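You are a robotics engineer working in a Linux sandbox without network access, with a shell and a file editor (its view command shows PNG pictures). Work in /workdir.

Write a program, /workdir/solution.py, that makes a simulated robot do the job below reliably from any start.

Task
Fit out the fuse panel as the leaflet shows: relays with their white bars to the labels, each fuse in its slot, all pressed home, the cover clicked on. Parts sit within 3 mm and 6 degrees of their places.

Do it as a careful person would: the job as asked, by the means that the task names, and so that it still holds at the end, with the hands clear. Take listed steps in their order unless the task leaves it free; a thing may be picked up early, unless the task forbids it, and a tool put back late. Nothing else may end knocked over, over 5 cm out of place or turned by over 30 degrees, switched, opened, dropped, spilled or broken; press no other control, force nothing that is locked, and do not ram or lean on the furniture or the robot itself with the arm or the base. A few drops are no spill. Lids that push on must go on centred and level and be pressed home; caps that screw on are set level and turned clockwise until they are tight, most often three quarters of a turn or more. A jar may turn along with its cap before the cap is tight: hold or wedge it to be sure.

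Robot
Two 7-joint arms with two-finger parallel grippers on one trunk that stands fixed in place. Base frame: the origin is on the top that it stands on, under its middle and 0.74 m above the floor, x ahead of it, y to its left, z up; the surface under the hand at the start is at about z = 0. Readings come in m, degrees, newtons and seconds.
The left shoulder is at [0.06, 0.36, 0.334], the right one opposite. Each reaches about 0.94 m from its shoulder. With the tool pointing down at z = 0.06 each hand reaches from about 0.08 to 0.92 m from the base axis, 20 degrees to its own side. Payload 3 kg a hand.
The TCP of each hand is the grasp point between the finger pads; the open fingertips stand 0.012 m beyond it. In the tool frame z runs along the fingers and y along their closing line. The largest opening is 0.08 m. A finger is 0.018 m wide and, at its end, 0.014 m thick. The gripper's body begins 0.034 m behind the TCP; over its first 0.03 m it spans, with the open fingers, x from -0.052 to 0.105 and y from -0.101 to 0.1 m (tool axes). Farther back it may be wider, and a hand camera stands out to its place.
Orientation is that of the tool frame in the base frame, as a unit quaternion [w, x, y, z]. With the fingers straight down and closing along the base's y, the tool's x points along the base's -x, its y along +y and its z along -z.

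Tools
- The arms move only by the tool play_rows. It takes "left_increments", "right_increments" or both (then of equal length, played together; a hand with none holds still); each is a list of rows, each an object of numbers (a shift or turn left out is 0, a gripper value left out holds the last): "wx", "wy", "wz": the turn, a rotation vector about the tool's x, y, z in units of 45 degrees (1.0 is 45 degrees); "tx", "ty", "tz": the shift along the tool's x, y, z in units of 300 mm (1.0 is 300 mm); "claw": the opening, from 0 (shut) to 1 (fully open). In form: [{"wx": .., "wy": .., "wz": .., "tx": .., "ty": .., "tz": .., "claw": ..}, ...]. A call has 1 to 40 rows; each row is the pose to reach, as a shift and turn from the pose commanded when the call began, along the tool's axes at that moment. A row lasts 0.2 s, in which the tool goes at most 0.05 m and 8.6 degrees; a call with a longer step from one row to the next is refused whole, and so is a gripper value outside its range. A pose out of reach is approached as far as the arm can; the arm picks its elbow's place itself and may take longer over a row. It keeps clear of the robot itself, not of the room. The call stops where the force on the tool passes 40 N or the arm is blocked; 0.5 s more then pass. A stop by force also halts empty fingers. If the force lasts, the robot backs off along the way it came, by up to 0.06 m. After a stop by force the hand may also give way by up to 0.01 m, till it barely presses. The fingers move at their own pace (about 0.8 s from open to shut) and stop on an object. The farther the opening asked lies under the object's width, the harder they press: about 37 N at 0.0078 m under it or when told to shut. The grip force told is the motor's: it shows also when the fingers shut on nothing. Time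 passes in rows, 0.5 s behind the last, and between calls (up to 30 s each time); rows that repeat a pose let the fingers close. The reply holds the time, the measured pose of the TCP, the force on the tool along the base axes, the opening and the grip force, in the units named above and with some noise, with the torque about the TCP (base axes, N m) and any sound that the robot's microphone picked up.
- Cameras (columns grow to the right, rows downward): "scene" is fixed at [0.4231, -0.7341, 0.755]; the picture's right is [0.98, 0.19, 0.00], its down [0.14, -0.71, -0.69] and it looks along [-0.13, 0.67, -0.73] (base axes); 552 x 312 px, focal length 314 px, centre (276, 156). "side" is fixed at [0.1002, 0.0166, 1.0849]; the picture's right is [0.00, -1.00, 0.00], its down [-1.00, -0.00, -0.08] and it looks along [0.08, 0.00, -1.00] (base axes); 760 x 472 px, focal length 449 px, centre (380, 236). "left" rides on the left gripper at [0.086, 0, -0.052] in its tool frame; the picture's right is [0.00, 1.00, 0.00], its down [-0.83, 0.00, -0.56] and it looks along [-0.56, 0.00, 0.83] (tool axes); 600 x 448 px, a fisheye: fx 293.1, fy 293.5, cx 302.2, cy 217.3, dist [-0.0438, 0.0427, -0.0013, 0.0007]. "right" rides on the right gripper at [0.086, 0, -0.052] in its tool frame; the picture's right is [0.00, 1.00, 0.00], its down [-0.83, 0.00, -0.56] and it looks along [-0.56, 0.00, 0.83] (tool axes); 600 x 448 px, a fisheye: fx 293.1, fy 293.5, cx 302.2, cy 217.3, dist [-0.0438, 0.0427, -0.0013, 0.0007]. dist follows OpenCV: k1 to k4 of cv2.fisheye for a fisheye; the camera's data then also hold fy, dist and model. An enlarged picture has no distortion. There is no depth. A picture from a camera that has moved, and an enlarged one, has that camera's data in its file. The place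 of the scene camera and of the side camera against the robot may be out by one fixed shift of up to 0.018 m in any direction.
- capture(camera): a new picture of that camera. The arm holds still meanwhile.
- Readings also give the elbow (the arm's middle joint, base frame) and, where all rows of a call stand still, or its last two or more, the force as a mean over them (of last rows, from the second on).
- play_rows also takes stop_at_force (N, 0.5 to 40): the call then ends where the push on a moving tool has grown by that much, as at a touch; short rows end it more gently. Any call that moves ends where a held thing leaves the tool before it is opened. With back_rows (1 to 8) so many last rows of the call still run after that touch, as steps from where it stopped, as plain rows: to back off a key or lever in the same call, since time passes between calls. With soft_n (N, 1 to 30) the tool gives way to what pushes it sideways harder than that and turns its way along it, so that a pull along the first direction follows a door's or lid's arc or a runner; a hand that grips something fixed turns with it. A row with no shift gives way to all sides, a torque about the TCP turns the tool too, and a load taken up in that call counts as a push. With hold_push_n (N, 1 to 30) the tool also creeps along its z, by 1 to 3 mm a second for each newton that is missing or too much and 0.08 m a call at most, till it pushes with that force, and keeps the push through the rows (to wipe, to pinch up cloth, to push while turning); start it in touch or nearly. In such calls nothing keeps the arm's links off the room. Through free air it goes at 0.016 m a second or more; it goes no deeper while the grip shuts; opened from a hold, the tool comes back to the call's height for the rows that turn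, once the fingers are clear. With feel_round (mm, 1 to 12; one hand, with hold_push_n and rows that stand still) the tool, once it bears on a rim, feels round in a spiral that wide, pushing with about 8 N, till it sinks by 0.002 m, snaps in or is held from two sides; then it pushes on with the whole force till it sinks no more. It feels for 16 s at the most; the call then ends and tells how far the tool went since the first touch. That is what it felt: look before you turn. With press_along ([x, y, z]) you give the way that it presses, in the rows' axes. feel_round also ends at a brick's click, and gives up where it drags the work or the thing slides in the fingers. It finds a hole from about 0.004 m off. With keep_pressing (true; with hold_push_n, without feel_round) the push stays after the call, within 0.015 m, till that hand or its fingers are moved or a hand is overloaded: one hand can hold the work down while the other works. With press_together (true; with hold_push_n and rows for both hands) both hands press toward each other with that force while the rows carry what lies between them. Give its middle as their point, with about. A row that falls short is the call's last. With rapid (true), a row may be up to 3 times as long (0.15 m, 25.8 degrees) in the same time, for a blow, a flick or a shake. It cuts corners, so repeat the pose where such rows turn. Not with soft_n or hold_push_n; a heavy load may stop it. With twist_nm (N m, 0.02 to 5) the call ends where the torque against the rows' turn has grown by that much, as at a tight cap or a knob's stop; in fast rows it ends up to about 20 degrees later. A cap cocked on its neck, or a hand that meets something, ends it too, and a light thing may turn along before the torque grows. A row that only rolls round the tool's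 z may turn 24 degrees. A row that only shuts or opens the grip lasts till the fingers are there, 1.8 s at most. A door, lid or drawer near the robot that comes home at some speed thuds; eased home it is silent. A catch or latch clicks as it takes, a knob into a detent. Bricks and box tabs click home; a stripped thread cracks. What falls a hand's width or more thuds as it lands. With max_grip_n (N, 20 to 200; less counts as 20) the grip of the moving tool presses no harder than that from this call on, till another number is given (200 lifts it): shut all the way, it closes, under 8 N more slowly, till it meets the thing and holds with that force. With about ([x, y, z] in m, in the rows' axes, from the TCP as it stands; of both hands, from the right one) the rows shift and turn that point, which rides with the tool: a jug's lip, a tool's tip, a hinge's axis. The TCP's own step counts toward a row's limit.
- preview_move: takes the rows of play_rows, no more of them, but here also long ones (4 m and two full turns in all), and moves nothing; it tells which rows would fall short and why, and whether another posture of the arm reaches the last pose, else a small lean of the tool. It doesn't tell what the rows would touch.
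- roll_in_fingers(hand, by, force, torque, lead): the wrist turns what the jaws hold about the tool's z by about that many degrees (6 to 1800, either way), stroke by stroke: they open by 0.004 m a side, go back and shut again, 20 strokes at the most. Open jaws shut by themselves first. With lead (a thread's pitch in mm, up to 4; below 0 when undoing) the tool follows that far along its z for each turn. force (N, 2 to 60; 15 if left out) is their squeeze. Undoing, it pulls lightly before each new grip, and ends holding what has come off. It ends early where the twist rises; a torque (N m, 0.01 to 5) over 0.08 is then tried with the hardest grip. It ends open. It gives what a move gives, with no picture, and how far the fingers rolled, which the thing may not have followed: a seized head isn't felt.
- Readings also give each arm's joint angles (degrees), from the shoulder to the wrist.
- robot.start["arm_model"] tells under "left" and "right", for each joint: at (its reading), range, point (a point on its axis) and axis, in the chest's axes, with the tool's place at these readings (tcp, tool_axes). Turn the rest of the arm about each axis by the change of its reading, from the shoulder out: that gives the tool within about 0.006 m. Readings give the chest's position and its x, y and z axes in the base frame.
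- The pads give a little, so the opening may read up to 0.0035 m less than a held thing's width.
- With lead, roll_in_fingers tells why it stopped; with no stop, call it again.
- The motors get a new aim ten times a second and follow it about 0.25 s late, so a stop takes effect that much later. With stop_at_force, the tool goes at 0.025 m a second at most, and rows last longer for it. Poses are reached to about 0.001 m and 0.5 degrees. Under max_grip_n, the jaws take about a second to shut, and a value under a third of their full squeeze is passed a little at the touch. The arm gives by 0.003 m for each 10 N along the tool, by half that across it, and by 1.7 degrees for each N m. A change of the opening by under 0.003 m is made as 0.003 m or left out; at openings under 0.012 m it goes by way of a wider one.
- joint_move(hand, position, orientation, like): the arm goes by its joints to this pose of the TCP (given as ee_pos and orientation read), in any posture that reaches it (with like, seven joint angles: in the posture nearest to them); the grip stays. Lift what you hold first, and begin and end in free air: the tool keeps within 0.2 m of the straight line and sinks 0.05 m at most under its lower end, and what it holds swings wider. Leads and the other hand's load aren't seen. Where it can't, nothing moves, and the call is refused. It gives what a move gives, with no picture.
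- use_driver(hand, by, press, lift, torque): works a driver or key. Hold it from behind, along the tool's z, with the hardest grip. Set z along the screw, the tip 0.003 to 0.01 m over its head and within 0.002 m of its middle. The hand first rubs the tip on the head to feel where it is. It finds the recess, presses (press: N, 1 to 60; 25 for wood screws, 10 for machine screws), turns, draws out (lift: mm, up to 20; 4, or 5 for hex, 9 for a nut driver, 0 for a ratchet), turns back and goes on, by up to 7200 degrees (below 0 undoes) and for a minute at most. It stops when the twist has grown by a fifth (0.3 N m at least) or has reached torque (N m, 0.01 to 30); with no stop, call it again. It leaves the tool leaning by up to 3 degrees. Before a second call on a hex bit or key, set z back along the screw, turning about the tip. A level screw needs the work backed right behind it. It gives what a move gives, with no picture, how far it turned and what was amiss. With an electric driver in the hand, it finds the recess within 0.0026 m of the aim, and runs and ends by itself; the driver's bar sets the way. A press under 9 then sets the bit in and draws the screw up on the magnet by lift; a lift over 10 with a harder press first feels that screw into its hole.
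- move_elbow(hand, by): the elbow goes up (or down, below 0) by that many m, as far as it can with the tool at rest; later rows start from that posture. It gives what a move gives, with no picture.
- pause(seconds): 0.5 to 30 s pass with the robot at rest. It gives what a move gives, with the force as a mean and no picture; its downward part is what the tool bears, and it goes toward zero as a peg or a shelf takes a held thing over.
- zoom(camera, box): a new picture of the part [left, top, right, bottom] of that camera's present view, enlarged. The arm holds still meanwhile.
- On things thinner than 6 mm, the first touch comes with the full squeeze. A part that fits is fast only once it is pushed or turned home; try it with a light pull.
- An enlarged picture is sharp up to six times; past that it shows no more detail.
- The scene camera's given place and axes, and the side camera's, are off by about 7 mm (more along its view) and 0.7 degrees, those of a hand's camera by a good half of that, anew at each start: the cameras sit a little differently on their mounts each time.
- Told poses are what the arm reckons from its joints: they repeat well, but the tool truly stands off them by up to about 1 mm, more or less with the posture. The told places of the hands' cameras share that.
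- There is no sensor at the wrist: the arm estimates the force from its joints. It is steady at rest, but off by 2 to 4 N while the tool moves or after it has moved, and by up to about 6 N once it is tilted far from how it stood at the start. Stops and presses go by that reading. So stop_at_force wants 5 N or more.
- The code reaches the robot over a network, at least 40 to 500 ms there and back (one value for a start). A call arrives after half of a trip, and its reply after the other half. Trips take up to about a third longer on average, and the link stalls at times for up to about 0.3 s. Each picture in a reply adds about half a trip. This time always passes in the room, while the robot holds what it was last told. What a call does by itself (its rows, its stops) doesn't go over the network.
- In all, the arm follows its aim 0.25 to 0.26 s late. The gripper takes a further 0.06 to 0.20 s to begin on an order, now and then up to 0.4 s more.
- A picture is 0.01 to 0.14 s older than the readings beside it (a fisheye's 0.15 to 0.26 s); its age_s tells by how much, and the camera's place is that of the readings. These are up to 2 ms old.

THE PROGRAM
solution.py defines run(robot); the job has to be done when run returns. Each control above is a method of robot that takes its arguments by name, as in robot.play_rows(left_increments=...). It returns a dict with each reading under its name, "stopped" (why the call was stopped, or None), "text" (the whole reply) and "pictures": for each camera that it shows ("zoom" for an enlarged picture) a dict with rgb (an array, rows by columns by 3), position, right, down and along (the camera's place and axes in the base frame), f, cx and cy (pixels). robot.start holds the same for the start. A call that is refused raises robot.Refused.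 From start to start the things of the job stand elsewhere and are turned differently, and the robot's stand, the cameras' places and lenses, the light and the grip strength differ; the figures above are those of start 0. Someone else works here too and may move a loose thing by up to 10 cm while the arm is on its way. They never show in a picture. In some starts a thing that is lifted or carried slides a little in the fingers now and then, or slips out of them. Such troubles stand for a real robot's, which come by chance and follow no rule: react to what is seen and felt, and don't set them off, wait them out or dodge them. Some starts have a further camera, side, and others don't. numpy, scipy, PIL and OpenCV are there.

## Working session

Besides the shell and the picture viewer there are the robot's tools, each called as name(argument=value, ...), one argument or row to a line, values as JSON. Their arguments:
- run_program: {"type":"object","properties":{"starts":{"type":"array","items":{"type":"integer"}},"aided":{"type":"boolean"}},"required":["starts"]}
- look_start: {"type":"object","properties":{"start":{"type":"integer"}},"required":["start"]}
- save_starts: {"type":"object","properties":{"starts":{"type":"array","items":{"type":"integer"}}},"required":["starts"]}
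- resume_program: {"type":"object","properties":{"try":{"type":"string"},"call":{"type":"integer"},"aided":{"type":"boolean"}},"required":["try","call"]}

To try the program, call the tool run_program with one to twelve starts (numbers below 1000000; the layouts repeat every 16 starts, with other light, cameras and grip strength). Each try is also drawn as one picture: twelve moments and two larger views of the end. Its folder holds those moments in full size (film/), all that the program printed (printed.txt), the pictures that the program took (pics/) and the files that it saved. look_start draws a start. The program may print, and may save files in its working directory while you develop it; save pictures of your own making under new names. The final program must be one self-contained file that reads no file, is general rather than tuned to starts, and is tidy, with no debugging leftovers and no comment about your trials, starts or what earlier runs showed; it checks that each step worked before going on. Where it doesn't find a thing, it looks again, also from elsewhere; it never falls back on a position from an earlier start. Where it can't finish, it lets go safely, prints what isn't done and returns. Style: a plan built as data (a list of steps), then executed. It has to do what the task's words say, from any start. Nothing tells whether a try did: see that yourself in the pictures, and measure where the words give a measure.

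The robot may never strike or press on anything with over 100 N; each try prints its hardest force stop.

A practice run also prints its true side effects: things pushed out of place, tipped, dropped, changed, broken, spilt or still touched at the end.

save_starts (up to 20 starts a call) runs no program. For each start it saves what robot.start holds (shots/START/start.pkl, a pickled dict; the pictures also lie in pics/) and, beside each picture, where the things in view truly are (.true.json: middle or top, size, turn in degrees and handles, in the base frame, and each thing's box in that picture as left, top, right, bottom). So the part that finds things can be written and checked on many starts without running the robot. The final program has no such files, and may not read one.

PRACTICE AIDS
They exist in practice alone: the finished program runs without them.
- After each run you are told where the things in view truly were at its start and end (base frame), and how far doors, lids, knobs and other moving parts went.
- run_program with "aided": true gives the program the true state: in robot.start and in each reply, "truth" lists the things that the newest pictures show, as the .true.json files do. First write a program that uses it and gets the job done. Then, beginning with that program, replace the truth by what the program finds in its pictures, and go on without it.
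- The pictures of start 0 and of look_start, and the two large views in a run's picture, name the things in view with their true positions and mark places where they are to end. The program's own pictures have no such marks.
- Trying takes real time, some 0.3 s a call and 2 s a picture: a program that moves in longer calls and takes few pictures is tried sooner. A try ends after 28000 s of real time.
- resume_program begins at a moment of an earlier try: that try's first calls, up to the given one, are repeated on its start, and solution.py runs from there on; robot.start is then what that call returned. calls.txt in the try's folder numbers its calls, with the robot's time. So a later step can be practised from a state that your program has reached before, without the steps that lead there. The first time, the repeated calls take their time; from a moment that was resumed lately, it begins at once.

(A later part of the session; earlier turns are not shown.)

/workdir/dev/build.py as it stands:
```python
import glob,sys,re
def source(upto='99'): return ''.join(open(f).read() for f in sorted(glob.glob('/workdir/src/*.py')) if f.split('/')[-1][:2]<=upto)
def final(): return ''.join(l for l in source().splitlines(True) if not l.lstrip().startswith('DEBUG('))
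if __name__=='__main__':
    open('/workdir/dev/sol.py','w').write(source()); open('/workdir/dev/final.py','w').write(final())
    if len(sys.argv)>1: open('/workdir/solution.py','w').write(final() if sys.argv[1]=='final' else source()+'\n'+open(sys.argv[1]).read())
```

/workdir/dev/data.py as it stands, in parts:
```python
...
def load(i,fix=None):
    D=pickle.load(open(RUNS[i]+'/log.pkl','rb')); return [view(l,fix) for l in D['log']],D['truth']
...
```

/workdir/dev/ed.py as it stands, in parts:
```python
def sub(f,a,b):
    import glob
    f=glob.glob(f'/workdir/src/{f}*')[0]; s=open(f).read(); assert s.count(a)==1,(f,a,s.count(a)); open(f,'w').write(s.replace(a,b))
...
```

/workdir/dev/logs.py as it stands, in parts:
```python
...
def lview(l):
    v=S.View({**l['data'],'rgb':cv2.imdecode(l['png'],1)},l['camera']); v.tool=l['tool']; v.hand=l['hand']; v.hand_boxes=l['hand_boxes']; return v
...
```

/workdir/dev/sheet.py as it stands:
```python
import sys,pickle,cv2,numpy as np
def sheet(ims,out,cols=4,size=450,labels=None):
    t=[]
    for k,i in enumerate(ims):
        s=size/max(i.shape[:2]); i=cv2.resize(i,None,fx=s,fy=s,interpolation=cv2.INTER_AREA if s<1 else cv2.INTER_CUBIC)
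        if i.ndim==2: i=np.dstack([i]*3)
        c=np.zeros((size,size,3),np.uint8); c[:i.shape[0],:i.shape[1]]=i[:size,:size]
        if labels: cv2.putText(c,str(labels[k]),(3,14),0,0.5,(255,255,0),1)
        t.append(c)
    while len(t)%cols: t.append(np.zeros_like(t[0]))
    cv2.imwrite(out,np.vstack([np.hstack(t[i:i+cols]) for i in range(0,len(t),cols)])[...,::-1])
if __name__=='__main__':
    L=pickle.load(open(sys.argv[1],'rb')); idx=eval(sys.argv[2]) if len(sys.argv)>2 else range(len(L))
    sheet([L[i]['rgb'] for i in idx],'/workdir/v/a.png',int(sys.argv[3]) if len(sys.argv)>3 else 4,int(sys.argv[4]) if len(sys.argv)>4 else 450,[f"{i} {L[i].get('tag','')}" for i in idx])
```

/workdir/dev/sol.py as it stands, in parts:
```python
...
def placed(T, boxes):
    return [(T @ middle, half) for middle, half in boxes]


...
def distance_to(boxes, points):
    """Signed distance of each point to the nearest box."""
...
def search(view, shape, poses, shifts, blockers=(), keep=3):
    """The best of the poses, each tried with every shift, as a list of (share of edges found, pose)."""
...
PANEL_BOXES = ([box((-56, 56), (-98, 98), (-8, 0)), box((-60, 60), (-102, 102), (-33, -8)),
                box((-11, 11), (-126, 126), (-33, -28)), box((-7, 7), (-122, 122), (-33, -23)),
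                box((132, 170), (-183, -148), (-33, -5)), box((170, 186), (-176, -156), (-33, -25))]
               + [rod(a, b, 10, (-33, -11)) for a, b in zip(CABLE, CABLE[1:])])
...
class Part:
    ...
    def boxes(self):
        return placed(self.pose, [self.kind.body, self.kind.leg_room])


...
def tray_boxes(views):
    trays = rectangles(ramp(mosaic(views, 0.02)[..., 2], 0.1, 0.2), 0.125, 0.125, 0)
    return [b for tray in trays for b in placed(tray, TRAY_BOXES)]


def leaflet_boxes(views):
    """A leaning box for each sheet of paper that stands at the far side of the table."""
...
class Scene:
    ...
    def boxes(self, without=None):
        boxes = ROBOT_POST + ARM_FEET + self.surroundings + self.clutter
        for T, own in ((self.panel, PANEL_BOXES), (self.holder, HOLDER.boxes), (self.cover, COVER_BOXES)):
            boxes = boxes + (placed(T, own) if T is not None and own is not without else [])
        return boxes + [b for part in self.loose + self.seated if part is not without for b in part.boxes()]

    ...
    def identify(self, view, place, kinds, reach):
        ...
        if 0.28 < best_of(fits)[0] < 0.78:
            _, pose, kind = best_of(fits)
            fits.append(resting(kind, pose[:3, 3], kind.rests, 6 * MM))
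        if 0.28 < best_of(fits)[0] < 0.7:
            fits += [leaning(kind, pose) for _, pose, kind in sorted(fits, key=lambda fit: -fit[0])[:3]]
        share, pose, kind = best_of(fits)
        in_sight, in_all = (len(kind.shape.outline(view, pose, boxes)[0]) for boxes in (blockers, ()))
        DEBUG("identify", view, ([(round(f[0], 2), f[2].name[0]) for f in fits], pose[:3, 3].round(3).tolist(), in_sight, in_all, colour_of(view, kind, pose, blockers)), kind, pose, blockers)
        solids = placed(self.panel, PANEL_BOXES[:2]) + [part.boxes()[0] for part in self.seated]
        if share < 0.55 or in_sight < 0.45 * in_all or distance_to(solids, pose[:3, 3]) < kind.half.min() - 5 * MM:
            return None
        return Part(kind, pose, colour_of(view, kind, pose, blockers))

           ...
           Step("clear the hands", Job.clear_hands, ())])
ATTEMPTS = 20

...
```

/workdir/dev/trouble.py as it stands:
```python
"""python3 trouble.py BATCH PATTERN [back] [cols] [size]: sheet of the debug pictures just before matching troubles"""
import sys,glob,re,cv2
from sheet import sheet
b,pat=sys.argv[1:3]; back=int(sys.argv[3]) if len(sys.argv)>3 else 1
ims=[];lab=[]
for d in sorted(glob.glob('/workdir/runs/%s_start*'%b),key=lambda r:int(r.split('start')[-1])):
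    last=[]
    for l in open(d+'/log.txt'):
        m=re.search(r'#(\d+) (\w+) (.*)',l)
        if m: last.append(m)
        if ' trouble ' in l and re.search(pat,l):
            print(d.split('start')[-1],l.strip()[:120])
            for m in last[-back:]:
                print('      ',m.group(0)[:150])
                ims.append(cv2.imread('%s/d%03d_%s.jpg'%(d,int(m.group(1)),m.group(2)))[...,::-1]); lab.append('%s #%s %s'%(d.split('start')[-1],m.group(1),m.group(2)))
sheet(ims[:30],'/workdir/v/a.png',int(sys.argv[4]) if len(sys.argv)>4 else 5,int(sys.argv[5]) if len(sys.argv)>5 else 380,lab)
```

View /workdir/v/a.png

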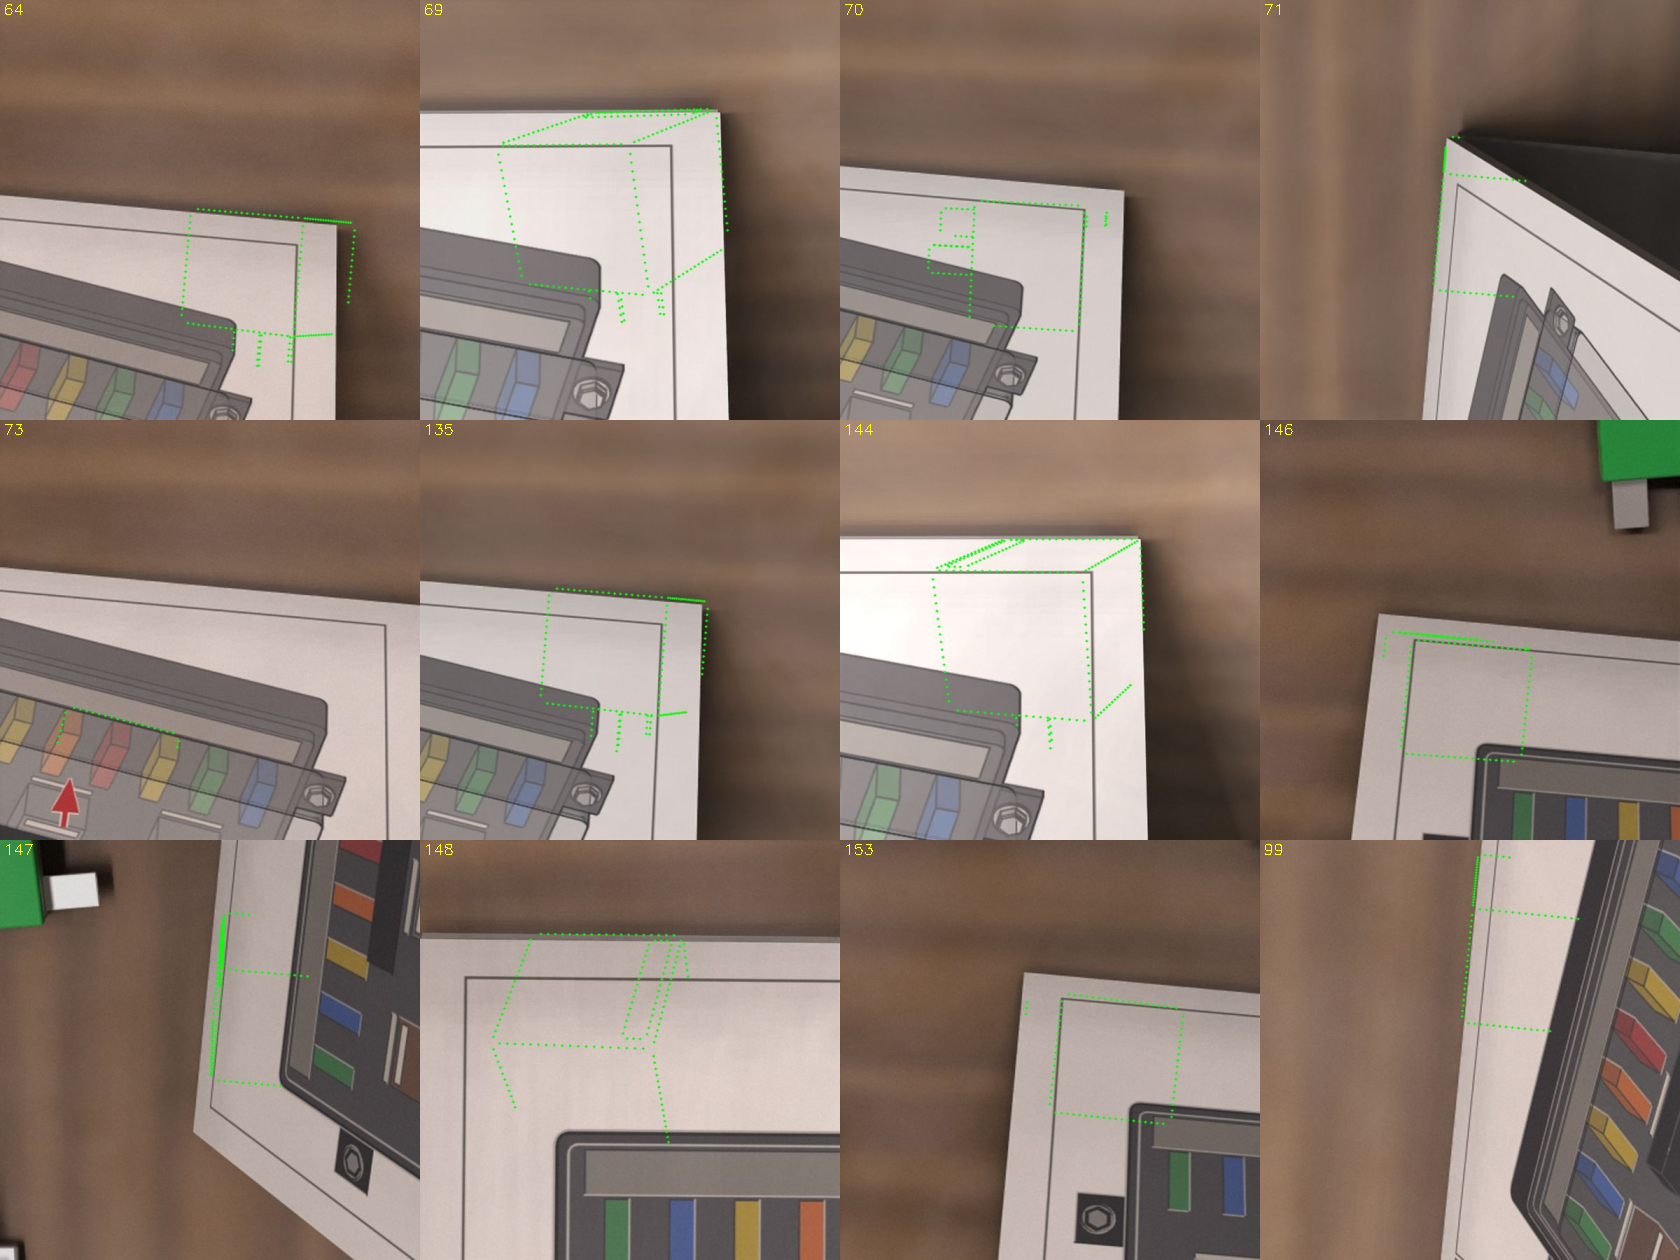

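```bash
cd /workdir/dev; python3 trouble.py 040 "where it was left" 3 3 520; for s in 288 292; do grep -B9 -A6 "where it was left" ../runs/040_start$s/log.txt | cut -c1-190; echo ==; done
```

```text
288 413.3 c173 trouble fit the grey relay: the grey relay isn't seen where it was left
       #31 identify (((0.94, r)), (0.196, 0.387, 0.014), 142, 142, grey)
       #32 hover (0.9221, [0.52 -0.00 0.85 -0.28 -0.14 0.89])
       #33 identify (((0.03, r), (0.03, r)), (0.316, 0.305, 0.014), 207, 207, brown)
288 477.2 c187 trouble fit the grey relay: the grey relay isn't seen where it was left
       #34 identify (((0.89, r)), (0.197, 0.388, 0.014), 266, 266, grey)
       #35 hover (0.9215, [0.27 -0.04 0.65 -0.31 -0.27 0.12])
       #36 identify (((0.03, r), (0.03, r)), (0.315, 0.304, 0.014), 224, 224, brown)
292 217.2 c82 trouble fit the brown relay: the grey relay isn't seen where it was left
       #17 identify (((0.95, f)), (0.32, 0.229, 0.005), 157, 157, orange)
       #18 hover (0.8105, [-0.53 0.28 0.46 -0.93 -0.93 0.49])
       #19 identify (((0.01, r), (0.01, r)), (0.171, -0.246, 0.024), 212, 212, brown)
 348.1 c155 picked (right, 0)
 350.3 c156 trouble fit the grey relay: the grey relay is not in the right hand
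 361.4 c162 #31 identify (((0.94, r)), (0.196, 0.387, 0.014), 142, 142, grey)
 361.4 c162 restage (the DRA grey relay, left, 3.325, [0.12 -0.07 0.00], None, 0)
 395.7 c166 #32 hover (0.9221, [0.52 -0.00 0.85 -0.28 -0.14 0.89])
 401.5 c169 felt ([2.90 -1.20 3.90], 0.0004959, 0.0146)
 403.3 c170 drag ([1.60 -1.60 10.90], 0.0003959)
 411.2 c171 drag ([-1.30 1.50 3.80], [0.12 -0.07 -0.00])
 413.3 c173 #33 identify (((0.03, r), (0.03, r)), (0.316, 0.305, 0.014), 207, 207, brown)
 413.3 c173 trouble fit the grey relay: the grey relay isn't seen where it was left
 419.2 c176 #34 identify (((0.89, r)), (0.197, 0.388, 0.014), 266, 266, grey)
 419.2 c176 restage (the DRA grey relay, left, 3.31, [0.12 -0.07 0.00], None, 0)
 459.0 c180 #35 hover (0.9215, [0.27 -0.04 0.65 -0.31 -0.27 0.12])
 465.2 c183 felt ([3.40 0.00 3.80], 0.0005201, 0.01467)
 467.0 c184 drag ([2.40 -0.20 11.70], 0.0002201)
 475.1 c185 drag ([0.70 0.30 2.40], [0.12 -0.07 -0.00])
 477.2 c187 #36 identify (((0.03, r), (0.03, r)), (0.315, 0.304, 0.014), 224, 224, brown)
 477.2 c187 trouble fit the grey relay: the grey relay isn't seen where it was left
 482.9 c190 #37 identify (((0.87, r)), (0.2, 0.385, 0.014), 266, 266, grey)
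 482.9 c190 restage (the DRA grey relay, right, 3.4, [0.12 -0.07 0.00], None, 0)
 532.6 c197 #38 hover (0.8894, [3.00 0.02 1.00 -0.11 0.33 0.20])
 538.8 c200 felt ([-0.70 -0.40 -2.20], 0.0007285, 0.01485)
 540.6 c201 drag ([-1.40 0.70 0.60], 0.0007285)
 548.8 c202 drag ([-2.00 0.40 1.60], [0.12 -0.07 0.00])
==
 167.6 c69 #14 identify (((0.92, f)), (0.515, 0.17, 0.004), 183, 183, green)
 167.6 c70 #15 identify (((0.86, f)), (0.413, 0.202, 0.004), 165, 165, yellow)
 171.6 c72 #16 identify (((0.91, f)), (0.258, 0.209, 0.005), 108, 108, blue)
 171.6 c73 #17 identify (((0.95, f)), (0.32, 0.229, 0.005), 157, 157, orange)
 171.6 c73 step fit the brown relay
 171.6 c73 restage (the DRA grey relay, left, 2.096, [0.10 -0.10 0.00], 3.591, 0)
 207.8 c77 #18 hover (0.8105, [-0.53 0.28 0.46 -0.93 -0.93 0.49])
 215.1 c80 felt ([-0.30 -1.10 1.00], -0.01364, 0.0003487)
 217.2 c82 #19 identify (((0.01, r), (0.01, r)), (0.171, -0.246, 0.024), 212, 212, brown)
 217.2 c82 trouble fit the brown relay: the grey relay isn't seen where it was left
 229.4 c87 #20 identify (((0.76, r), (0.37, r), (0.79, r)), (0.091, -0.184, 0.014), 158, 158, grey)
 229.4 c87 direct (the brown relay, right, 0.474, 0.02697)
 251.2 c89   posture (left, (20, -68, -30, 123, -43, 108, -38), (6.7, -62, -28.3, 124.9, -35.9, 99.9, -45.5))
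 260.0 c94 #21 hover (0.7931, [0.09 0.40 -0.83 0.06 -1.65 0.07])
 266.5 c97 picked (right, 0.0272)
 274.2 c101 #22 in_hand ((0.8873), [0.58 0.56 1.59 -0.23 0.09 -0.13])
==
```

View /workdir/v/a.png

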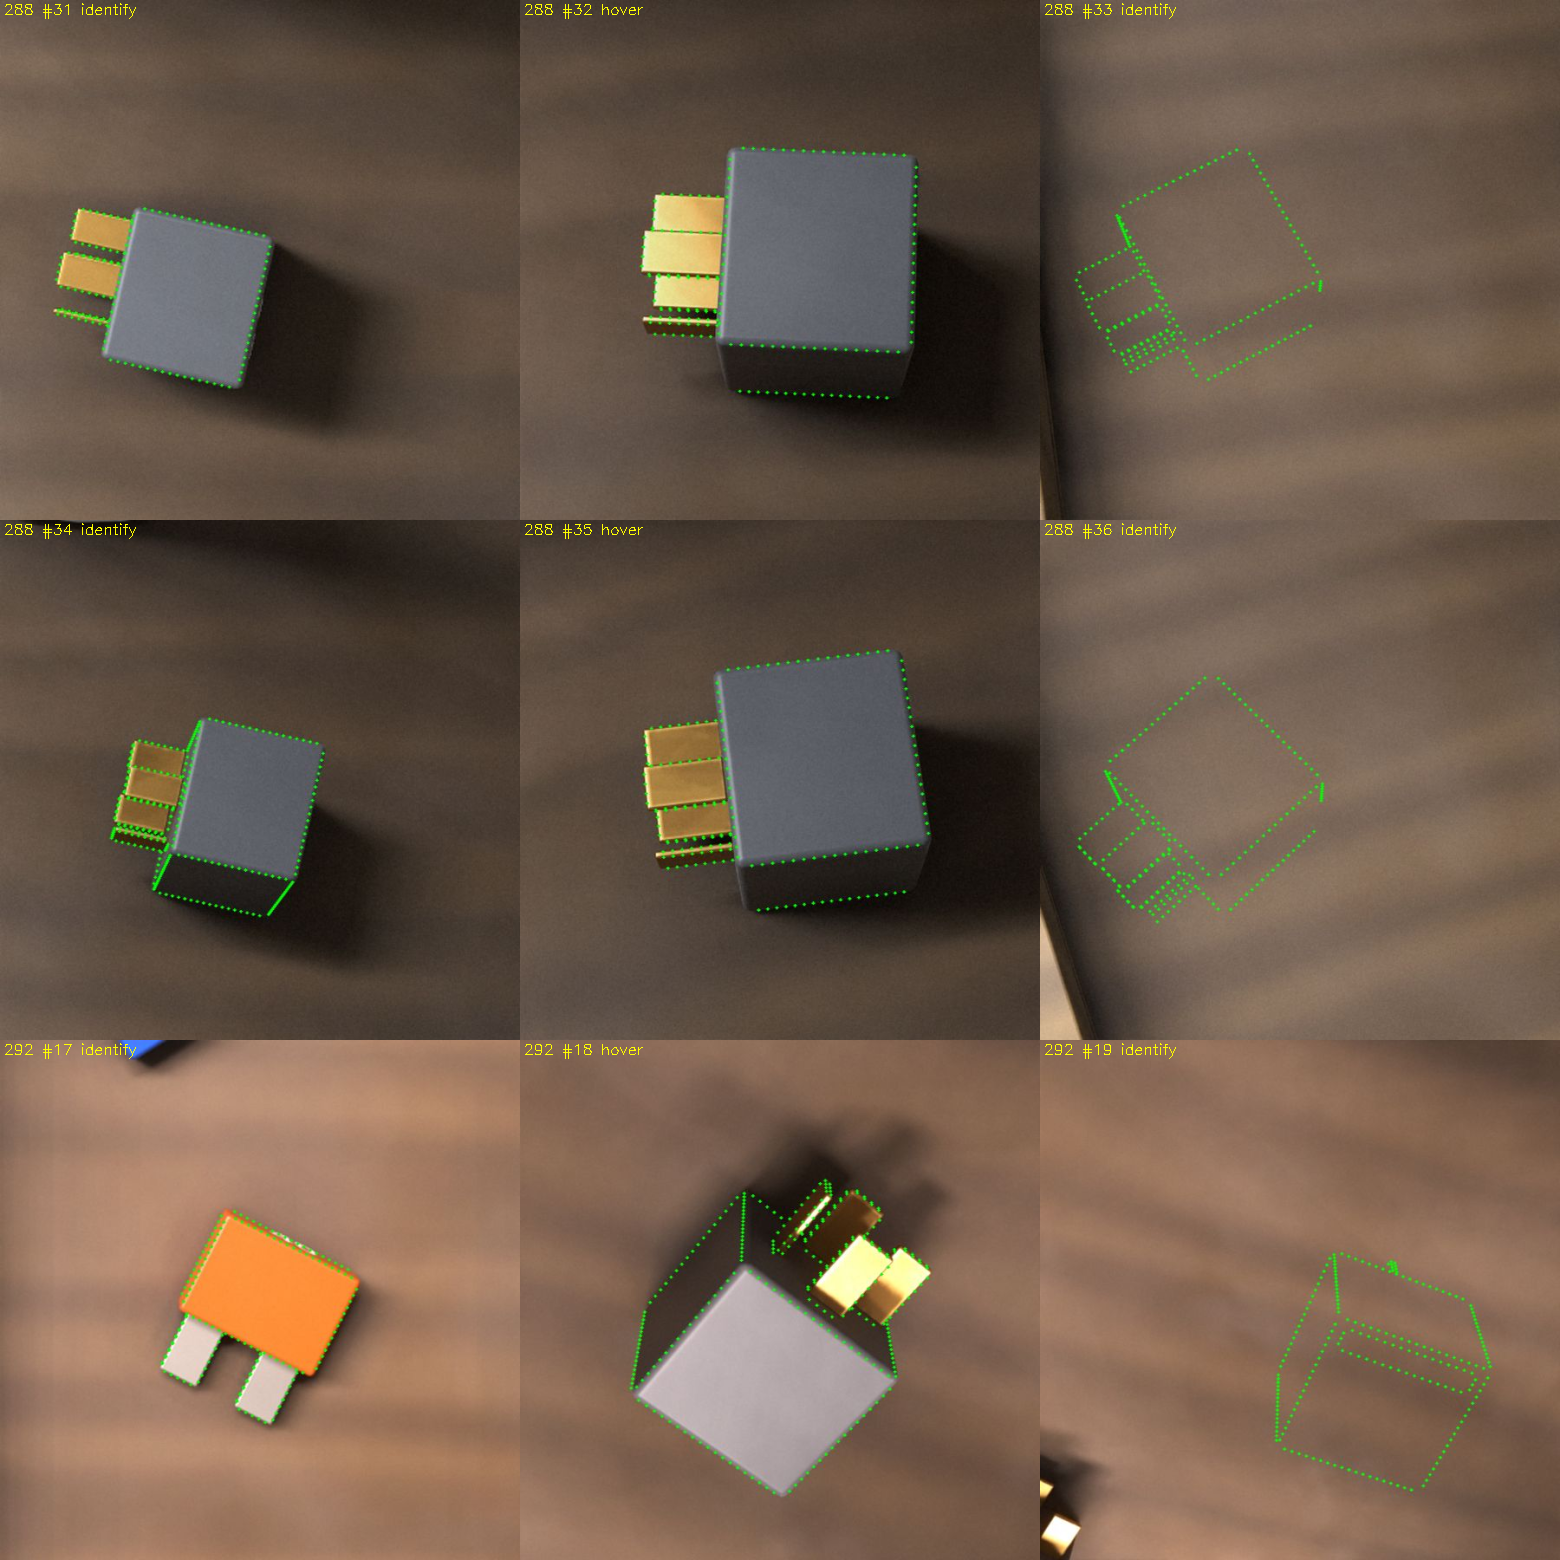

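```bash
cd /workdir/dev; sed -n 1,200p ../src/45_grasp.py; cat > t_drags.py <<'E'
import sys,glob,re,pickle,numpy as np
from scipy.spatial.transform import Rotation as R
for d in sorted(glob.glob('/workdir/runs/0*_start*')):
    b=int(d.split('/')[-1][:3])
    if b<30: continue
    try: c,s=pickle.load(open(d+'/calls.pkl','rb'))
    except Exception: continue
    L=open(d+'/log.txt').read().split('\n')
    for k,l in enumerate(L):
        m=re.search(r'DRA (\w+) (\w+), (\w+), [\d.]+, \[(.*?)\]',l)
        if not m: continue
        rest=L[k+1:k+12]; hand=m[3]
        f=[x for x in rest if ' felt ' in x]; dr=[x for x in rest if ' drag ' in x]; idn=[x for x in rest if ' identify ' in x]
        if len(dr)<2 or not idn: print(d.split('/')[-1],'nodrag'); continue
        n=int(re.search(r' c(\d+) ',dr[0])[1]); t=c[n-1][2]
        q=eval(re.search(hand+r'_orientation: (.*)',t)[1]); M=R.from_quat(np.roll(q,-1)).as_matrix()
        pull=np.array([float(x) for x in m[4].split()]); 
        op=re.search(hand+r'_opening: (.*)',t)[1]
        z=[eval(re.search(hand+r'_ee_pos: (.*)',c[j-1][2])[1])[2] for j in (n-1,n,n+1)]
        sh=max(map(float,re.findall(r'\(([\d.]+), [fr]\)',idn[0])))
        print(d.split('/')[-1],m[2],hand,'tilt',round(np.degrees(np.arcsin(M[2,0]))),'pull(tool)',(M.T@pull).round(2),'op',op,'F',re.search(r'\[(.*?)\]',f[0])[1].split()[2],re.search(r'\[(.*?)\]',dr[0])[1].split()[2],re.search(r'\[(.*?)\]',dr[1])[1].split()[2],'z',z,'OK' if sh>0.6 else 'FAIL')
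E
python3 t_drags.py
```

```text
# ---------------------------------------------------------------- ways to take a part

Grasp = namedtuple("Grasp", "cost tool opening width")
PASSING_OFFSET = 10.25 * MM
FLOOR_GAP = 1.5 * MM
LAYING_TILTS = range(-45, 46, 3)


def clearance(tools, opening, boxes, floor):
    """How far the hand keeps from the boxes at each of the tool's poses; the fingers may come near the floor."""
    places = tools[:, :3, 3]
    higher = [b for b in near(boxes, places, 0.09) if corners(b)[:, 2].max() > floor + FLOOR_GAP]
    fingers = distance_to(higher, apply(tools, finger_points(opening))).min(1)
    tips = np.reshape([corners(b) for b in higher], (-1, 3))
    tips = tips[norm(tips - places.mean(0)) < 0.09 + norm(np.ptp(places, axis=0))]
    poking = distance_to(hand_boxes(opening)[1:], apply(inv(tools), tips)).min(1, initial=np.inf)
    middles = apply(tools, PALM_BALLS[:, :3])
    palm = (np.minimum(distance_to(near(boxes, places, 0.25), middles), middles[..., 2]) - PALM_BALLS[:, 3]).min(1)
    return np.min([fingers, poking, palm - 2 * MM, foot_gap(middles, PALM_BALLS[:, 3])], 0)


def tip_drop(tilt):
    """How far the fingers reach below the TCP."""
    return FINGERTIP * np.cos(np.radians(tilt)) + PAD_HALF * np.sin(np.radians(abs(tilt)))


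def laying_tilts(kind, held):
    """Tilts of the tool as (how upright the held part is then, tilt), the flattest first."""
    return sorted((round(kind.uprightness(tool_down((0, 0, 0), 0, tilt) @ held)), tilt) for tilt in LAYING_TILTS)


def grasps(part, boxes, to_pass):
    """Grasps across a resting part, never from head to legs, that keep clear of the boxes; the best first.

    To be passed on, a part is taken across its width near the legs, with the camera on their side.
    """
    T, kind = part.pose, part.kind
    if to_pass and kind.uprightness(T) > 10:
        return []
    points = apply(T, kind.corners)
    floor, top = points[:, 2].min(), apply(T, corners(kind.body))[:, 2].max()
    heights = {max(floor + FLOOR_GAP, top - depth * MM) for depth in ((17,) if to_pass else (17, 9, 5.5))}
    tilts = (0, 12, -12, 25, -25, 38, -38) if not to_pass else (-20,) if part.pinched else (0, -10)
    found = []
    for (closing, along), side in itertools.product(itertools.permutations({0, 1, 2} - {np.abs(T[2, :3]).argmax()}),
                                                    (1, -1)):
        if closing == 2 or to_pass and (along != 2 or side > 0):
            continue
        offsets = [PASSING_OFFSET] if to_pass else np.array([0, -6, 6, -11, 11] if along == 2 else [0, -3, 3]) * MM
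        yaw = heading(side * T[:3, along])
        awkward = {tilt: abs(tilt) / 40 + laying_tilts(kind, inv(tool_down((0, 0, 0), yaw, tilt)) @ T)[0][0] / 12
                   for tilt in tilts}
        ways = list(itertools.product(tilts, offsets, heights))
        effort = np.array([awkward[tilt] + (not to_pass) * abs(offset) / 0.02 + (height - min(heights)) / 0.03
                           + (top - height < 6 * MM) * 0.5 for tilt, offset, height in ways])
        for skew in (0,) if to_pass else (0, 15, -15, 30, -30):
            frame = shift(*T[:2, 3]) @ turn("z", yaw + skew)
            across = apply(inv(frame), points)[:, 1]
            width, middle = np.ptp(across), (across.max() + across.min()) / 2
            tools = np.array([frame @ tool_down((offset, middle, height + tip_drop(tilt)), 0, tilt)
                              for tilt, offset, height in ways])
            for gaps in np.array([(5, 5), (3, 3), (1.5, 5), (5, 1.5), (1.5, 1.5)]) * MM:
                moved = tools @ shift(y=(gaps[0] - gaps[1]) / 2)
                room = clearance(moved, width + gaps.sum(), boxes, floor)
                costs = (effort + (skew / 15) ** 2 + 3 * np.exp(-np.maximum(room, 0) / (1.5 * MM))
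                         + 2 * np.exp(-gaps / MM).sum())
                found += [Grasp(costs[k], moved[k], width + gaps.sum(), width) for k in np.flatnonzero(room > 0.8 * MM)]
    return sorted(found, key=lambda grasp: grasp.cost)


def pulls(part, boxes):
    """Level shifts of several lengths along which a resting part can be drawn furthest from the boxes."""
    points = apply(part.pose, part.kind.shape.points[::3])
    walls = [b for b in near(boxes, points, 0.2) if corners(b)[:, 2].max() > points[:, 2].min() + 2 * MM]
    found = []
    for length in (0.025, 0.05, 0.09, 0.14):
        free = []
        for yaw in range(0, 360, 15):
            pull = turn("z", yaw)[:3, 0] * length
            steps = np.linspace(0, 1, int(length / (3 * MM)))[:, None, None]
            gaps = distance_to(walls, points + steps * pull).min(1)
            if gaps.min() > min(gaps[0], 4 * MM) - MM:
                free.append((gaps[-1], pull))
        found += [pull for _, pull in sorted(free, key=lambda pair: -pair[0])[:6:2]]
    return found


def touches(part, boxes):
    """Ways to press on a resting part's top from all sides, clear of the boxes, as (cost, tool, opening).

    The fingers are shut; where that leaves the hand no room, one finger of the open hand reaches in.
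    """
    heights = apply(part.pose, corners(part.kind.body))[:, 2]
    steps = np.array(list(itertools.product((0, -1, 1), repeat=4))) * [5 * MM, 5 * MM, 10, 5]

    def best_near(way, opening, reach):
        """Vary where the fingertip's lowest edge touches (x, y) and the tool's yaw and tilt, in ever finer steps."""
        for scale in (1, 0.5, 0.25):
            ways = way + scale * steps
            tools = np.tile(shift(*part.pose[:2, 3], heights.max()), (len(ways), 1, 1))
            angles = np.insert(ways[:, 2:], 1, 180, axis=1)
            tools[:, :3, :3] = Rotation.from_euler("ZXY", angles, degrees=True).as_matrix()
            tools[:, :3, 3] = apply(tools, [[0, reach, -FINGERTIP]])[:, 0] + np.pad(ways[:, :2], ((0, 0), (0, 1)))
            tools[:, :3, 3] += tools[:, :3, 0] * PAD_HALF * np.sign(ways[:, 3:])
            rooms, off = clearance(tools, opening, boxes, heights.min()), norm(ways[:, :2])
            costs = np.abs(tools[:, 2, 0]) * 1.5 + off / 0.015 + (opening > 0) + 3 * np.exp(-rooms / (2 * MM))
            k = np.where(off < 8 * MM, costs, np.inf).argmin()
            way = ways[k]
            if abs(rooms[k]) > 10 * MM * scale:
                break
        return [(costs[k], tools[k], opening)] if rooms[k] > MM else []

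    for way in itertools.product([0], [0], range(0, 360, 30), range(-30, 46, 15)):
        yield from (best_near(way, 0, 0)
                    or best_near(way, FULL_OPENING, -47 * MM) + best_near(way, FULL_OPENING, 47 * MM))


def head_grasp(held, roll=0, depth=13 * MM):
    """The taker's tool in the frame of a part that the giver holds at `held`; unrolled, the cameras are opposite."""
    return tool_down((0, 0, depth), 90 * round(heading(held[2, :2]) / 90) + roll)

Traceback (most recent call last):
  File "/workdir/dev/t_drags.py", line 21, in <module>
    print(d.split('/')[-1],m[2],hand,'tilt',round(np.degrees(np.arcsin(M[2,0]))),'pull(tool)',(M.T@pull).round(2),'op',op,'F',re.search(r'\[(.*?)\]',f[0])[1].split()[2],re.search(r'\[(.*?)\]',dr[0])[1].split()[2],re.search(r'\[(.*?)\]',dr[1])[1].split()[2],'z',z,'OK' if sh>0.6 else 'FAIL')
                                                                                                                                                     ~^^^
IndexError: list index out of range
```

```bash
cd /workdir/dev; sed -i 's/if len(dr)<2 or not idn:/if len(dr)<2 or not idn or not f:/' t_drags.py; python3 t_drags.py
```

```text
030_start205 nodrag
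030_start205 nodrag
030_start206 nodrag
030_start207 nodrag
030_start207 nodrag
030_start207 nodrag
030_start207 nodrag
030_start207 nodrag
030_start207 nodrag
030_start207 nodrag
030_start207 nodrag
030_start207 nodrag
030_start207 nodrag
030_start207 nodrag
030_start207 nodrag
030_start207 nodrag
030_start207 nodrag
030_start207 nodrag
030_start207 nodrag
030_start207 nodrag
030_start207 nodrag
030_start207 nodrag
030_start207 nodrag
030_start207 nodrag
030_start207 nodrag
030_start209 nodrag
030_start209 nodrag
030_start209 nodrag
030_start209 nodrag
030_start212 nodrag
030_start212 nodrag
030_start213 nodrag
030_start213 nodrag
030_start214 nodrag
030_start215 nodrag
030_start215 nodrag
030_start215 nodrag
030_start215 nodrag
030_start215 nodrag
030_start215 nodrag
030_start215 nodrag
030_start215 nodrag
031_start207 nodrag
031_start207 nodrag
032_start217 nodrag
032_start218 nodrag
032_start218 nodrag
032_start220 nodrag
032_start220 nodrag
032_start220 nodrag
032_start220 nodrag
032_start220 nodrag
032_start220 nodrag
032_start220 nodrag
032_start221 nodrag
032_start221 nodrag
032_start221 nodrag
032_start222 nodrag
032_start223 nodrag
032_start223 nodrag
032_start225 nodrag
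032_start225 nodrag
032_start225 nodrag
032_start225 nodrag
032_start228 nodrag
032_start228 nodrag
037_start234 relay left tilt 2 pull(tool) [ 0.07 -0.05  0.  ] op 0.0795 F 1.50 5.10 6.70 z [0.0406, 0.0404, 0.0401] OK
037_start236 nodrag
037_start236 nodrag
037_start236 nodrag
037_start236 nodrag
037_start236 fuse right tilt 52 pull(tool) [-0.05  0.05 -0.06] op 0.0 F -0.80 4.40 8.60 z [0.0235, 0.0235, 0.0231] OK
037_start236 fuse right tilt 0 pull(tool) [-0.05  0.01 -0.  ] op 0.0 F 0.10 6.10 8.70 z [0.0211, 0.0211, 0.0211] OK
037_start237 nodrag
037_start237 fuse right tilt 0 pull(tool) [ 0.09 -0.04 -0.  ] op 0.0 F -0.50 2.60 1.80 z [0.0212, 0.0211, 0.0212] OK
037_start238 relay right tilt 0 pull(tool) [ 0.13 -0.06  0.  ] op 0.0 F 0.70 5.00 7.50 z [0.0396, 0.0396, 0.0398] OK
037_start239 fuse left tilt -8 pull(tool) [ 0.11 -0.1  -0.01] op 0.0 F -0.30 2.90 5.40 z [0.0219, 0.0219, 0.0218] OK
037_start239 fuse left tilt 0 pull(tool) [17.68 17.68  0.  ] op 0.0 F 6.80 3.60 4.70 z [0.0209, 0.0209, 0.0207] OK
037_start241 relay left tilt 0 pull(tool) [24.91 -2.14  0.04] op 0.0 F -0.20 3.80 4.40 z [0.0396, 0.0396, 0.0395] OK
037_start241 fuse left tilt 0 pull(tool) [-17.9   17.45   0.  ] op 0.0 F 1.50 6.70 7.50 z [0.0208, 0.0208, 0.0207] OK
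037_start241 fuse left tilt 0 pull(tool) [-17.7   17.65   0.  ] op 0.0 F 1.00 6.30 7.60 z [0.0208, 0.0207, 0.0206] OK
037_start241 fuse right tilt -10 pull(tool) [ 0.12 -0.07 -0.02] op 0.0 F 0.00 5.00 7.90 z [0.0223, 0.0223, 0.0222] OK
037_start244 relay left tilt -25 pull(tool) [-0.05  0.13  0.03] op 0.0 F 1.90 5.30 6.80 z [0.0431, 0.043, 0.0428] OK
037_start244 fuse left tilt 0 pull(tool) [ 0.03 -0.04 -0.  ] op 0.0 F 0.40 4.30 7.40 z [0.0214, 0.0213, 0.0213] OK
037_start247 relay right tilt 0 pull(tool) [ 0.03 -0.04  0.  ] op 0.0 F 1.40 7.80 10.00 z [0.0405, 0.0404, 0.0407] OK
037_start247 fuse right tilt 0 pull(tool) [-21.61 -12.56   0.11] op 0.0 F 2.80 6.20 6.70 z [0.022, 0.0219, 0.022] OK
037_start250 relay left tilt -30 pull(tool) [ 0.04  0.   -0.03] op 0.0 F 2.40 6.90 5.90 z [0.0432, 0.0431, 0.043] OK
037_start252 nodrag
037_start252 nodrag
037_start252 nodrag
037_start252 nodrag
037_start252 nodrag
037_start252 fuse right tilt 40 pull(tool) [-0.09 -0.08 -0.08] op 0.08 F -0.10 7.60 6.20 z [0.0241, 0.0236, 0.0234] OK
037_start266 relay left tilt -30 pull(tool) [ 0.04 -0.   -0.03] op 0.0 F -1.80 3.30 5.20 z [0.0432, 0.0432, 0.0432] OK
037_start266 fuse left tilt 2 pull(tool) [ 0.05 -0.08  0.  ] op 0.0 F 0.50 3.70 5.90 z [0.0558, 0.0558, 0.0555] OK
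037_start282 relay left tilt 2 pull(tool) [ 0.07 -0.05  0.  ] op 0.0796 F 0.00 1.90 5.10 z [0.0409, 0.0405, 0.0401] OK
038_start266 fuse left tilt 0 pull(tool) [-0.06 -0.06  0.  ] op 0.0 F 0.10 3.90 -0.10 z [0.0213, 0.0212, 0.0213] FAIL
040_start288 relay left tilt 50 pull(tool) [-0.08 -0.05 -0.1 ] op 0.0 F 3.90 10.90 3.80 z [0.0427, 0.0426, 0.0398] FAIL
040_start288 relay left tilt 50 pull(tool) [-0.09 -0.03 -0.1 ] op 0.0 F 3.80 11.70 2.40 z [0.0429, 0.0426, 0.0402] FAIL
040_start288 relay right tilt -30 pull(tool) [ 0.12  0.02 -0.07] op 0.0 F -2.20 0.60 1.60 z [0.0434, 0.0434, 0.0432] OK
040_start289 relay left tilt 0 pull(tool) [  3.14 -24.8    0.  ] op 0.0 F 0.00 4.30 3.90 z [0.0407, 0.0407, 0.0407] OK
040_start289 fuse left tilt 0 pull(tool) [-17.68  17.68   0.05] op 0.0 F -0.30 4.30 7.00 z [0.0213, 0.0213, 0.0215] OK
040_start289 fuse left tilt 0 pull(tool) [-0.01  0.05  0.  ] op 0.0 F 3.70 6.90 7.60 z [0.0213, 0.0212, 0.0216] OK
040_start289 fuse right tilt -25 pull(tool) [ 0.1  -0.1  -0.04] op 0.0 F -0.20 10.00 6.30 z [0.0244, 0.0244, 0.0241] OK
040_start292 nodrag
040_start292 relay left tilt -10 pull(tool) [ 0.06  0.07 -0.01] op 0.0 F 0.70 5.30 4.80 z [0.0419, 0.0414, 0.0414] OK
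040_start292 fuse left tilt 0 pull(tool) [ 0.03 -0.04 -0.  ] op 0.0 F 1.40 5.60 6.00 z [0.0211, 0.021, 0.0208] OK
040_start293 fuse left tilt 0 pull(tool) [-25.   -0.1   0.1] op 0.0 F 2.60 6.50 8.30 z [0.0215, 0.0214, 0.0214] OK
040_start293 fuse right tilt 0 pull(tool) [ 0.08  0.01 -0.  ] op 0.0 F 2.00 7.50 5.70 z [0.0211, 0.021, 0.0206] OK
040_start294 fuse right tilt 0 pull(tool) [0.05 0.02 0.  ] op 0.0 F 1.30 6.10 7.60 z [0.0221, 0.022, 0.0218] OK
040_start294 fuse left tilt -10 pull(tool) [ 0.04  0.02 -0.01] op 0.0 F 0.10 4.40 3.70 z [0.0226, 0.0224, 0.0227] OK
040_start295 relay right tilt 0 pull(tool) [ 0.02 -0.04  0.  ] op 0.0 F 0.40 5.80 5.70 z [0.0403, 0.0401, 0.0402] OK
040_start295 fuse right tilt 0 pull(tool) [-21.65  12.5    0.03] op 0.0 F -0.20 3.40 6.50 z [0.021, 0.021, 0.0213] OK
040_start297 fuse right tilt 0 pull(tool) [20.47 14.36  0.05] op 0.0 F -1.20 4.70 7.20 z [0.0212, 0.0211, 0.021] OK
040_start298 relay left tilt -30 pull(tool) [ 0.04 -0.   -0.03] op 0.0 F 0.20 4.80 5.00 z [0.0429, 0.0429, 0.0427] OK
040_start314 relay left tilt -30 pull(tool) [ 0.04 -0.01 -0.02] op 0.0 F 1.40 4.60 6.60 z [0.0433, 0.0432, 0.0431] OK
```

```bash
cd /workdir/runs; for d in 0[2-4]*_start*; do n=$(grep -c "trouble.*not found" $d/log.txt 2>/dev/null); if [ "${n:-0}" -gt 0 ]; then echo $d $n $(tail -2 $d/printed.txt | head -1 | cut -c1-60); fi; done; echo; for d in 03[2-9]*_start* 040*; do python3 - $d <<'E'
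import sys,re
try: L=open(sys.argv[1]+'/log.txt').read().split('\n')
except: sys.exit()
m=0;c=0
for l in L:
    if ' step ' in l: c=0
    if ' trouble ' in l and 'recover' not in l: c+=1; m=max(m,c)
if m>=4: print(sys.argv[1],'max troubles in a step',m)
E
done
```

```text
021_start58 10 Not done: clear the panel's edge; fit the brown relay; fit t
037_start266 13 LATE
039_start0 1 The panel is fitted out and closed.
040_start314 10 LATE

032_start220 max troubles in a step 6
037_start236 max troubles in a step 4
037_start252 max troubles in a step 5
037_start266 max troubles in a step 16
040_start314 max troubles in a step 8
```

```bash
cd /workdir/dev; cat ed.py; python3 - <<'E'
from ed import *
sub('50',"""        solids = placed(self.panel, PANEL_BOXES[:2]) + [part.boxes()[0] for part in self.seated]
""","""        solids = self.surroundings + placed(self.panel, PANEL_BOXES[:2]) + [part.boxes()[0] for part in self.seated]
""")
sub('60',"ATTEMPTS = 20","ATTEMPTS = 15")
E
cd ..; python3 dev/build.py; cat dev/fake.py | head -120
```

```text
def sub(f,a,b):
    import glob
    f=glob.glob(f'/workdir/src/{f}*')[0]; s=open(f).read(); assert s.count(a)==1,(f,a,s.count(a)); open(f,'w').write(s.replace(a,b))
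def between(f,a,b,new):
    import glob
    f=glob.glob(f'/workdir/src/{f}*')[0]; s=open(f).read(); i=s.index(a); j=s.index(b,i) if b else len(s); open(f,'w').write(s[:i]+new+s[j:])
"""Kinematic stand-in: runs the job's planning on a layout's true poses."""
import sys,pickle,time,traceback; sys.path.insert(0,'/workdir/dev')
import numpy as np, sol as S
from world import world
from layouts import layout
from scipy.spatial.transform import Rotation
MM=0.001
class Refused(Exception): pass
class Fake:
    Refused=Refused
    def __init__(s,i):
        s.start=pickle.load(open(f'/workdir/shots/{i}/start.pkl','rb')); chest=np.array(s.start['chest position'])
        s.arm={h:S.Arm(s.start['arm_model'][h],chest) for h in S.HANDS}
        s.q={h:np.radians(s.start[h+'_joint angles']) for h in S.HANDS}; s.open={h:0.08 for h in S.HANDS}
        s.T={h:s.arm[h].chain(s.q[h][None])[2][0] for h in S.HANDS}; s.n=0; s.nj=0; s.short=0
    def reply(s,text=''):
        r={'stopped':None,'text':text}; s.n+=1
        for h in S.HANDS:
            r[h+'_ee_pos']=s.T[h][:3,3].tolist(); r[h+'_orientation']=np.roll(Rotation.from_matrix(s.T[h][:3,:3]).as_quat(),1).tolist()
            r[h+'_joint angles']=np.degrees(s.q[h]).tolist(); r[h+'_opening']=s.open[h]; r[h+'_ft_force']=[0,0,0]
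        return r
    def joint_move(s,hand,position,orientation,like):
        T=S.shift(*position); T[:3,:3]=Rotation.from_quat(np.roll(orientation,-1)).as_matrix(); s.T[hand]=T; s.q[hand]=np.radians(like); s.nj+=1; return s.reply()
    def preview_move(s,**k): return s.reply('every row is in reach')
    def pause(s,**k): return s.reply()
    def play_rows(s,**k):
        for h in S.HANDS:
            rows=k.get(h+'_increments')
            if not rows: continue
            T0=s.T[h]; prev=np.zeros(6)
            for j,r in enumerate(rows):
                v=np.array([r[a] for a in('tx','ty','tz','wx','wy','wz')])*([0.3]*3+[np.pi/4]*3)
                assert S.norm(v[:3]-prev[:3])<0.05 and S.norm(v[3:]-prev[3:])<np.radians(8.6); prev=v
                if j%4==0 or j==len(rows)-1: q,ok=s.arm[h].solve(T0@S.twist(v),s.q[h][None],80); s.q[h]=q[0]
            if not ok[0]: s.short+=1; s.out.append('SHORT:%s:%s:%s'%(h,'>'.join(f.name for f in traceback.extract_stack()[-6:-4]),np.degrees(s.q[h]).round().astype(int).tolist()))
            s.T[h]=T0@S.twist(v)
            if 'claw' in r: s.open[h]=r['claw']*0.08 or s.width()
        return s.reply('snap')
def play(i,verbose=False):
    parts,fixed,full,P,H=world(i); L=layout(i); R=Fake(i); out=R.out=[]; J=[None]
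    def DEBUG(tag,view,info,thing=None,*a):
        if tag=='step': J[0]=thing
        if tag in('restage','direct'): out.append(f"{'R' if tag=='restage' else ''}{info[0][4:7]}{info[0].split()[2][0]}{info[1][0].upper()}{info[2]:.1f}"+(f'@{info[3]:.0f}' if 'cov' in info[0] else f'({S.norm(info[3])*100:.0f}cm,vs{info[4] or 99:.1f}{"o" if info[5] else ""})' if 'DRA' in info[0] else ''))
        if tag=='took' and J[0].hold.part.pinched: out.append('PINCH%s'%np.round(J[0].rig.pose(S.OTHER[J[0].hold.hand])[:3,0],1))
        if tag=='trouble':
            out.append('!!'+info); pickle.dump((R.q,R.T),open(f'/tmp/fake{i}.pkl','wb'))
            if verbose or sum(o.startswith('!!') for o in out)>4: raise SystemExit
    S.DEBUG=DEBUG
    R.width=lambda: 0.0175 if len(J[0].scene.seated)==11 or J[0].hold and J[0].hold.part is None else 0.0085 if J[0].hold and J[0].hold.part.pinched else 0.0283
    def survey(self):
        sc=self.scene; sc.panel=P; sc.holder=H; c=L['cover']; sc.cover=S.shift(*c['centre'][:2],0.043)@S.turn('z',c['yaw'])
        n=len(S.PANEL_BOXES)+len(S.HOLDER.boxes)+2; sc.surroundings=S.placed(S.shift(*P[:2,3]),S.ROOM_ROUND_PANEL)+fixed[n:n+2]; sc.loose=parts
        for kind,colour in sc.missing(): sc.loose.append(S.Part(kind,kind.resting(H[:3,3]+[0.15,0.16,0],0,kind.rests[0]),colour))
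        for h in S.HANDS: self.rig.park(h)
    S.PLAN[1]=S.PLAN[1]._replace(action=survey)
    S.Rig.look=lambda *a:None
    S.Scene.look_again=lambda *a:True
    S.Scene.part_in_hand=lambda s,h,k,held:held
    S.Scene.part_on_offer=lambda s,h,k,pose:(pose,np.eye(4))
    S.Scene.slot_seen=lambda s,h,slot,c:s.panel@slot
    S.Scene.height_in_slot=lambda *a:0
    S.Scene.cover_near=lambda s,v,T:T
    S.Scene.close_ups=lambda s,*a:iter([None])
    S.Scene.cover_over_panel=lambda s,h,held:(held,s.panel)
    if not hasattr(S.Job,'_let'):
        S.Job._let=S.Job.let_go
        def let(self): self.scene.last=self.rig.pose(self.hold.hand)@self.hold.pose; S.Job._let(self)
        S.Job.let_go=let
        S.Job._drag=S.Job.drag
        def drag(self,part,hand,tool,op,pull): self.scene.last=S.shift(*pull)@part.pose; S.Job._drag(self,part,hand,tool,op,pull)
        S.Job.drag=drag
    def identify(s,view,place,kinds,reach):
        T=s.last; k=kinds[0]; return S.Part(k,k.resting(T[:3,3],s.level_at(T[:3,3]),S.turn('z',S.heading(T[:3,2])-90)@k.rests[0]),None)
    S.Scene.identify=identify
    t0=time.time(); S.print=lambda *a:None
    try: S.run(R)
    except SystemExit: pass
    print(i,' '.join(out),'| calls',R.n,'jm',R.nj,'short',R.short,'%.0fs'%(time.time()-t0),flush=True)
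    return J[0]
if __name__=='__main__':
    for i in eval(sys.argv[1]): play(i)
```

```bash
cd /workdir/dev; cat > t_solid.py <<'E'
import sys,os; from logs import *
for d in sorted(glob.glob('/workdir/runs/0[34]*_start*')):
    run=d.split('/')[-1]
    if int(run[:3])<37 or not os.path.exists(d+'/log.pkl'): continue
    L=pickle.load(open(d+'/log.pkl','rb')); ov=[lview(l) for l in L[:6] if l['tag']=='overview']
    if not ov: continue
    sur=S.leaflet_boxes(ov); tr=S.tray_boxes(ov); out=[]
    for k,l in enumerate(L):
        if l['tag']!='identify': continue
        sh=max(f[0] for f in l['info'][0]); p=l['pose'][:3,3]
        if sh<0.55 or l['info'][2]<0.45*l['info'][3] or l['info'][4] is None: continue
        a,b=S.distance_to(sur,p),S.distance_to(tr,p)
        if min(a,b)<0.025: out.append(f"#{k}:{sh:.2f}{l['info'][4][:3]}:{'L' if a<b else 'T'}{min(a,b)*1000:.0f}")
    if out: print(run,*out)
E
OMP_NUM_THREADS=1 timeout 550 python3 t_solid.py
```

```text
Traceback (most recent call last):
  File "/workdir/dev/t_solid.py", line 11, in <module>
    if sh<0.55 or l['info'][2]<0.45*l['info'][3] or l['info'][4] is None: continue
       ^^^^^^^
TypeError: '<' not supported between instances of 'str' and 'float'
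```

```bash
cd /workdir/dev; python3 - <<'E'
import re
s=open('t_solid.py').read()
s=s.replace("""        sh=max(f[0] for f in l['info'][0]); p=l['pose'][:3,3]
        if sh<0.55 or l['info'][2]<0.45*l['info'][3] or l['info'][4] is None: continue
""","""        t=l['info']; sh=max(map(float,re.findall(r'\\(([\\d.]+), [fr]\\)',t))); p=l['pose'][:3,3]; m=re.search(r'(\\d+), (\\d+), (\\w+)\\)$',t)
        if sh<0.55 or int(m[1])<0.45*int(m[2]) or m[3]=='None': continue
""").replace("l['info'][4][:3]","m[3][:3]").replace("import sys,os;","import sys,os,re;")
open('t_solid.py','w').write(s)
E
OMP_NUM_THREADS=1 timeout 550 python3 t_solid.py
```

```text
040_start314 #64:0.63gre:L10 #135:0.65gre:L10 #147:0.58gre:L-2
```

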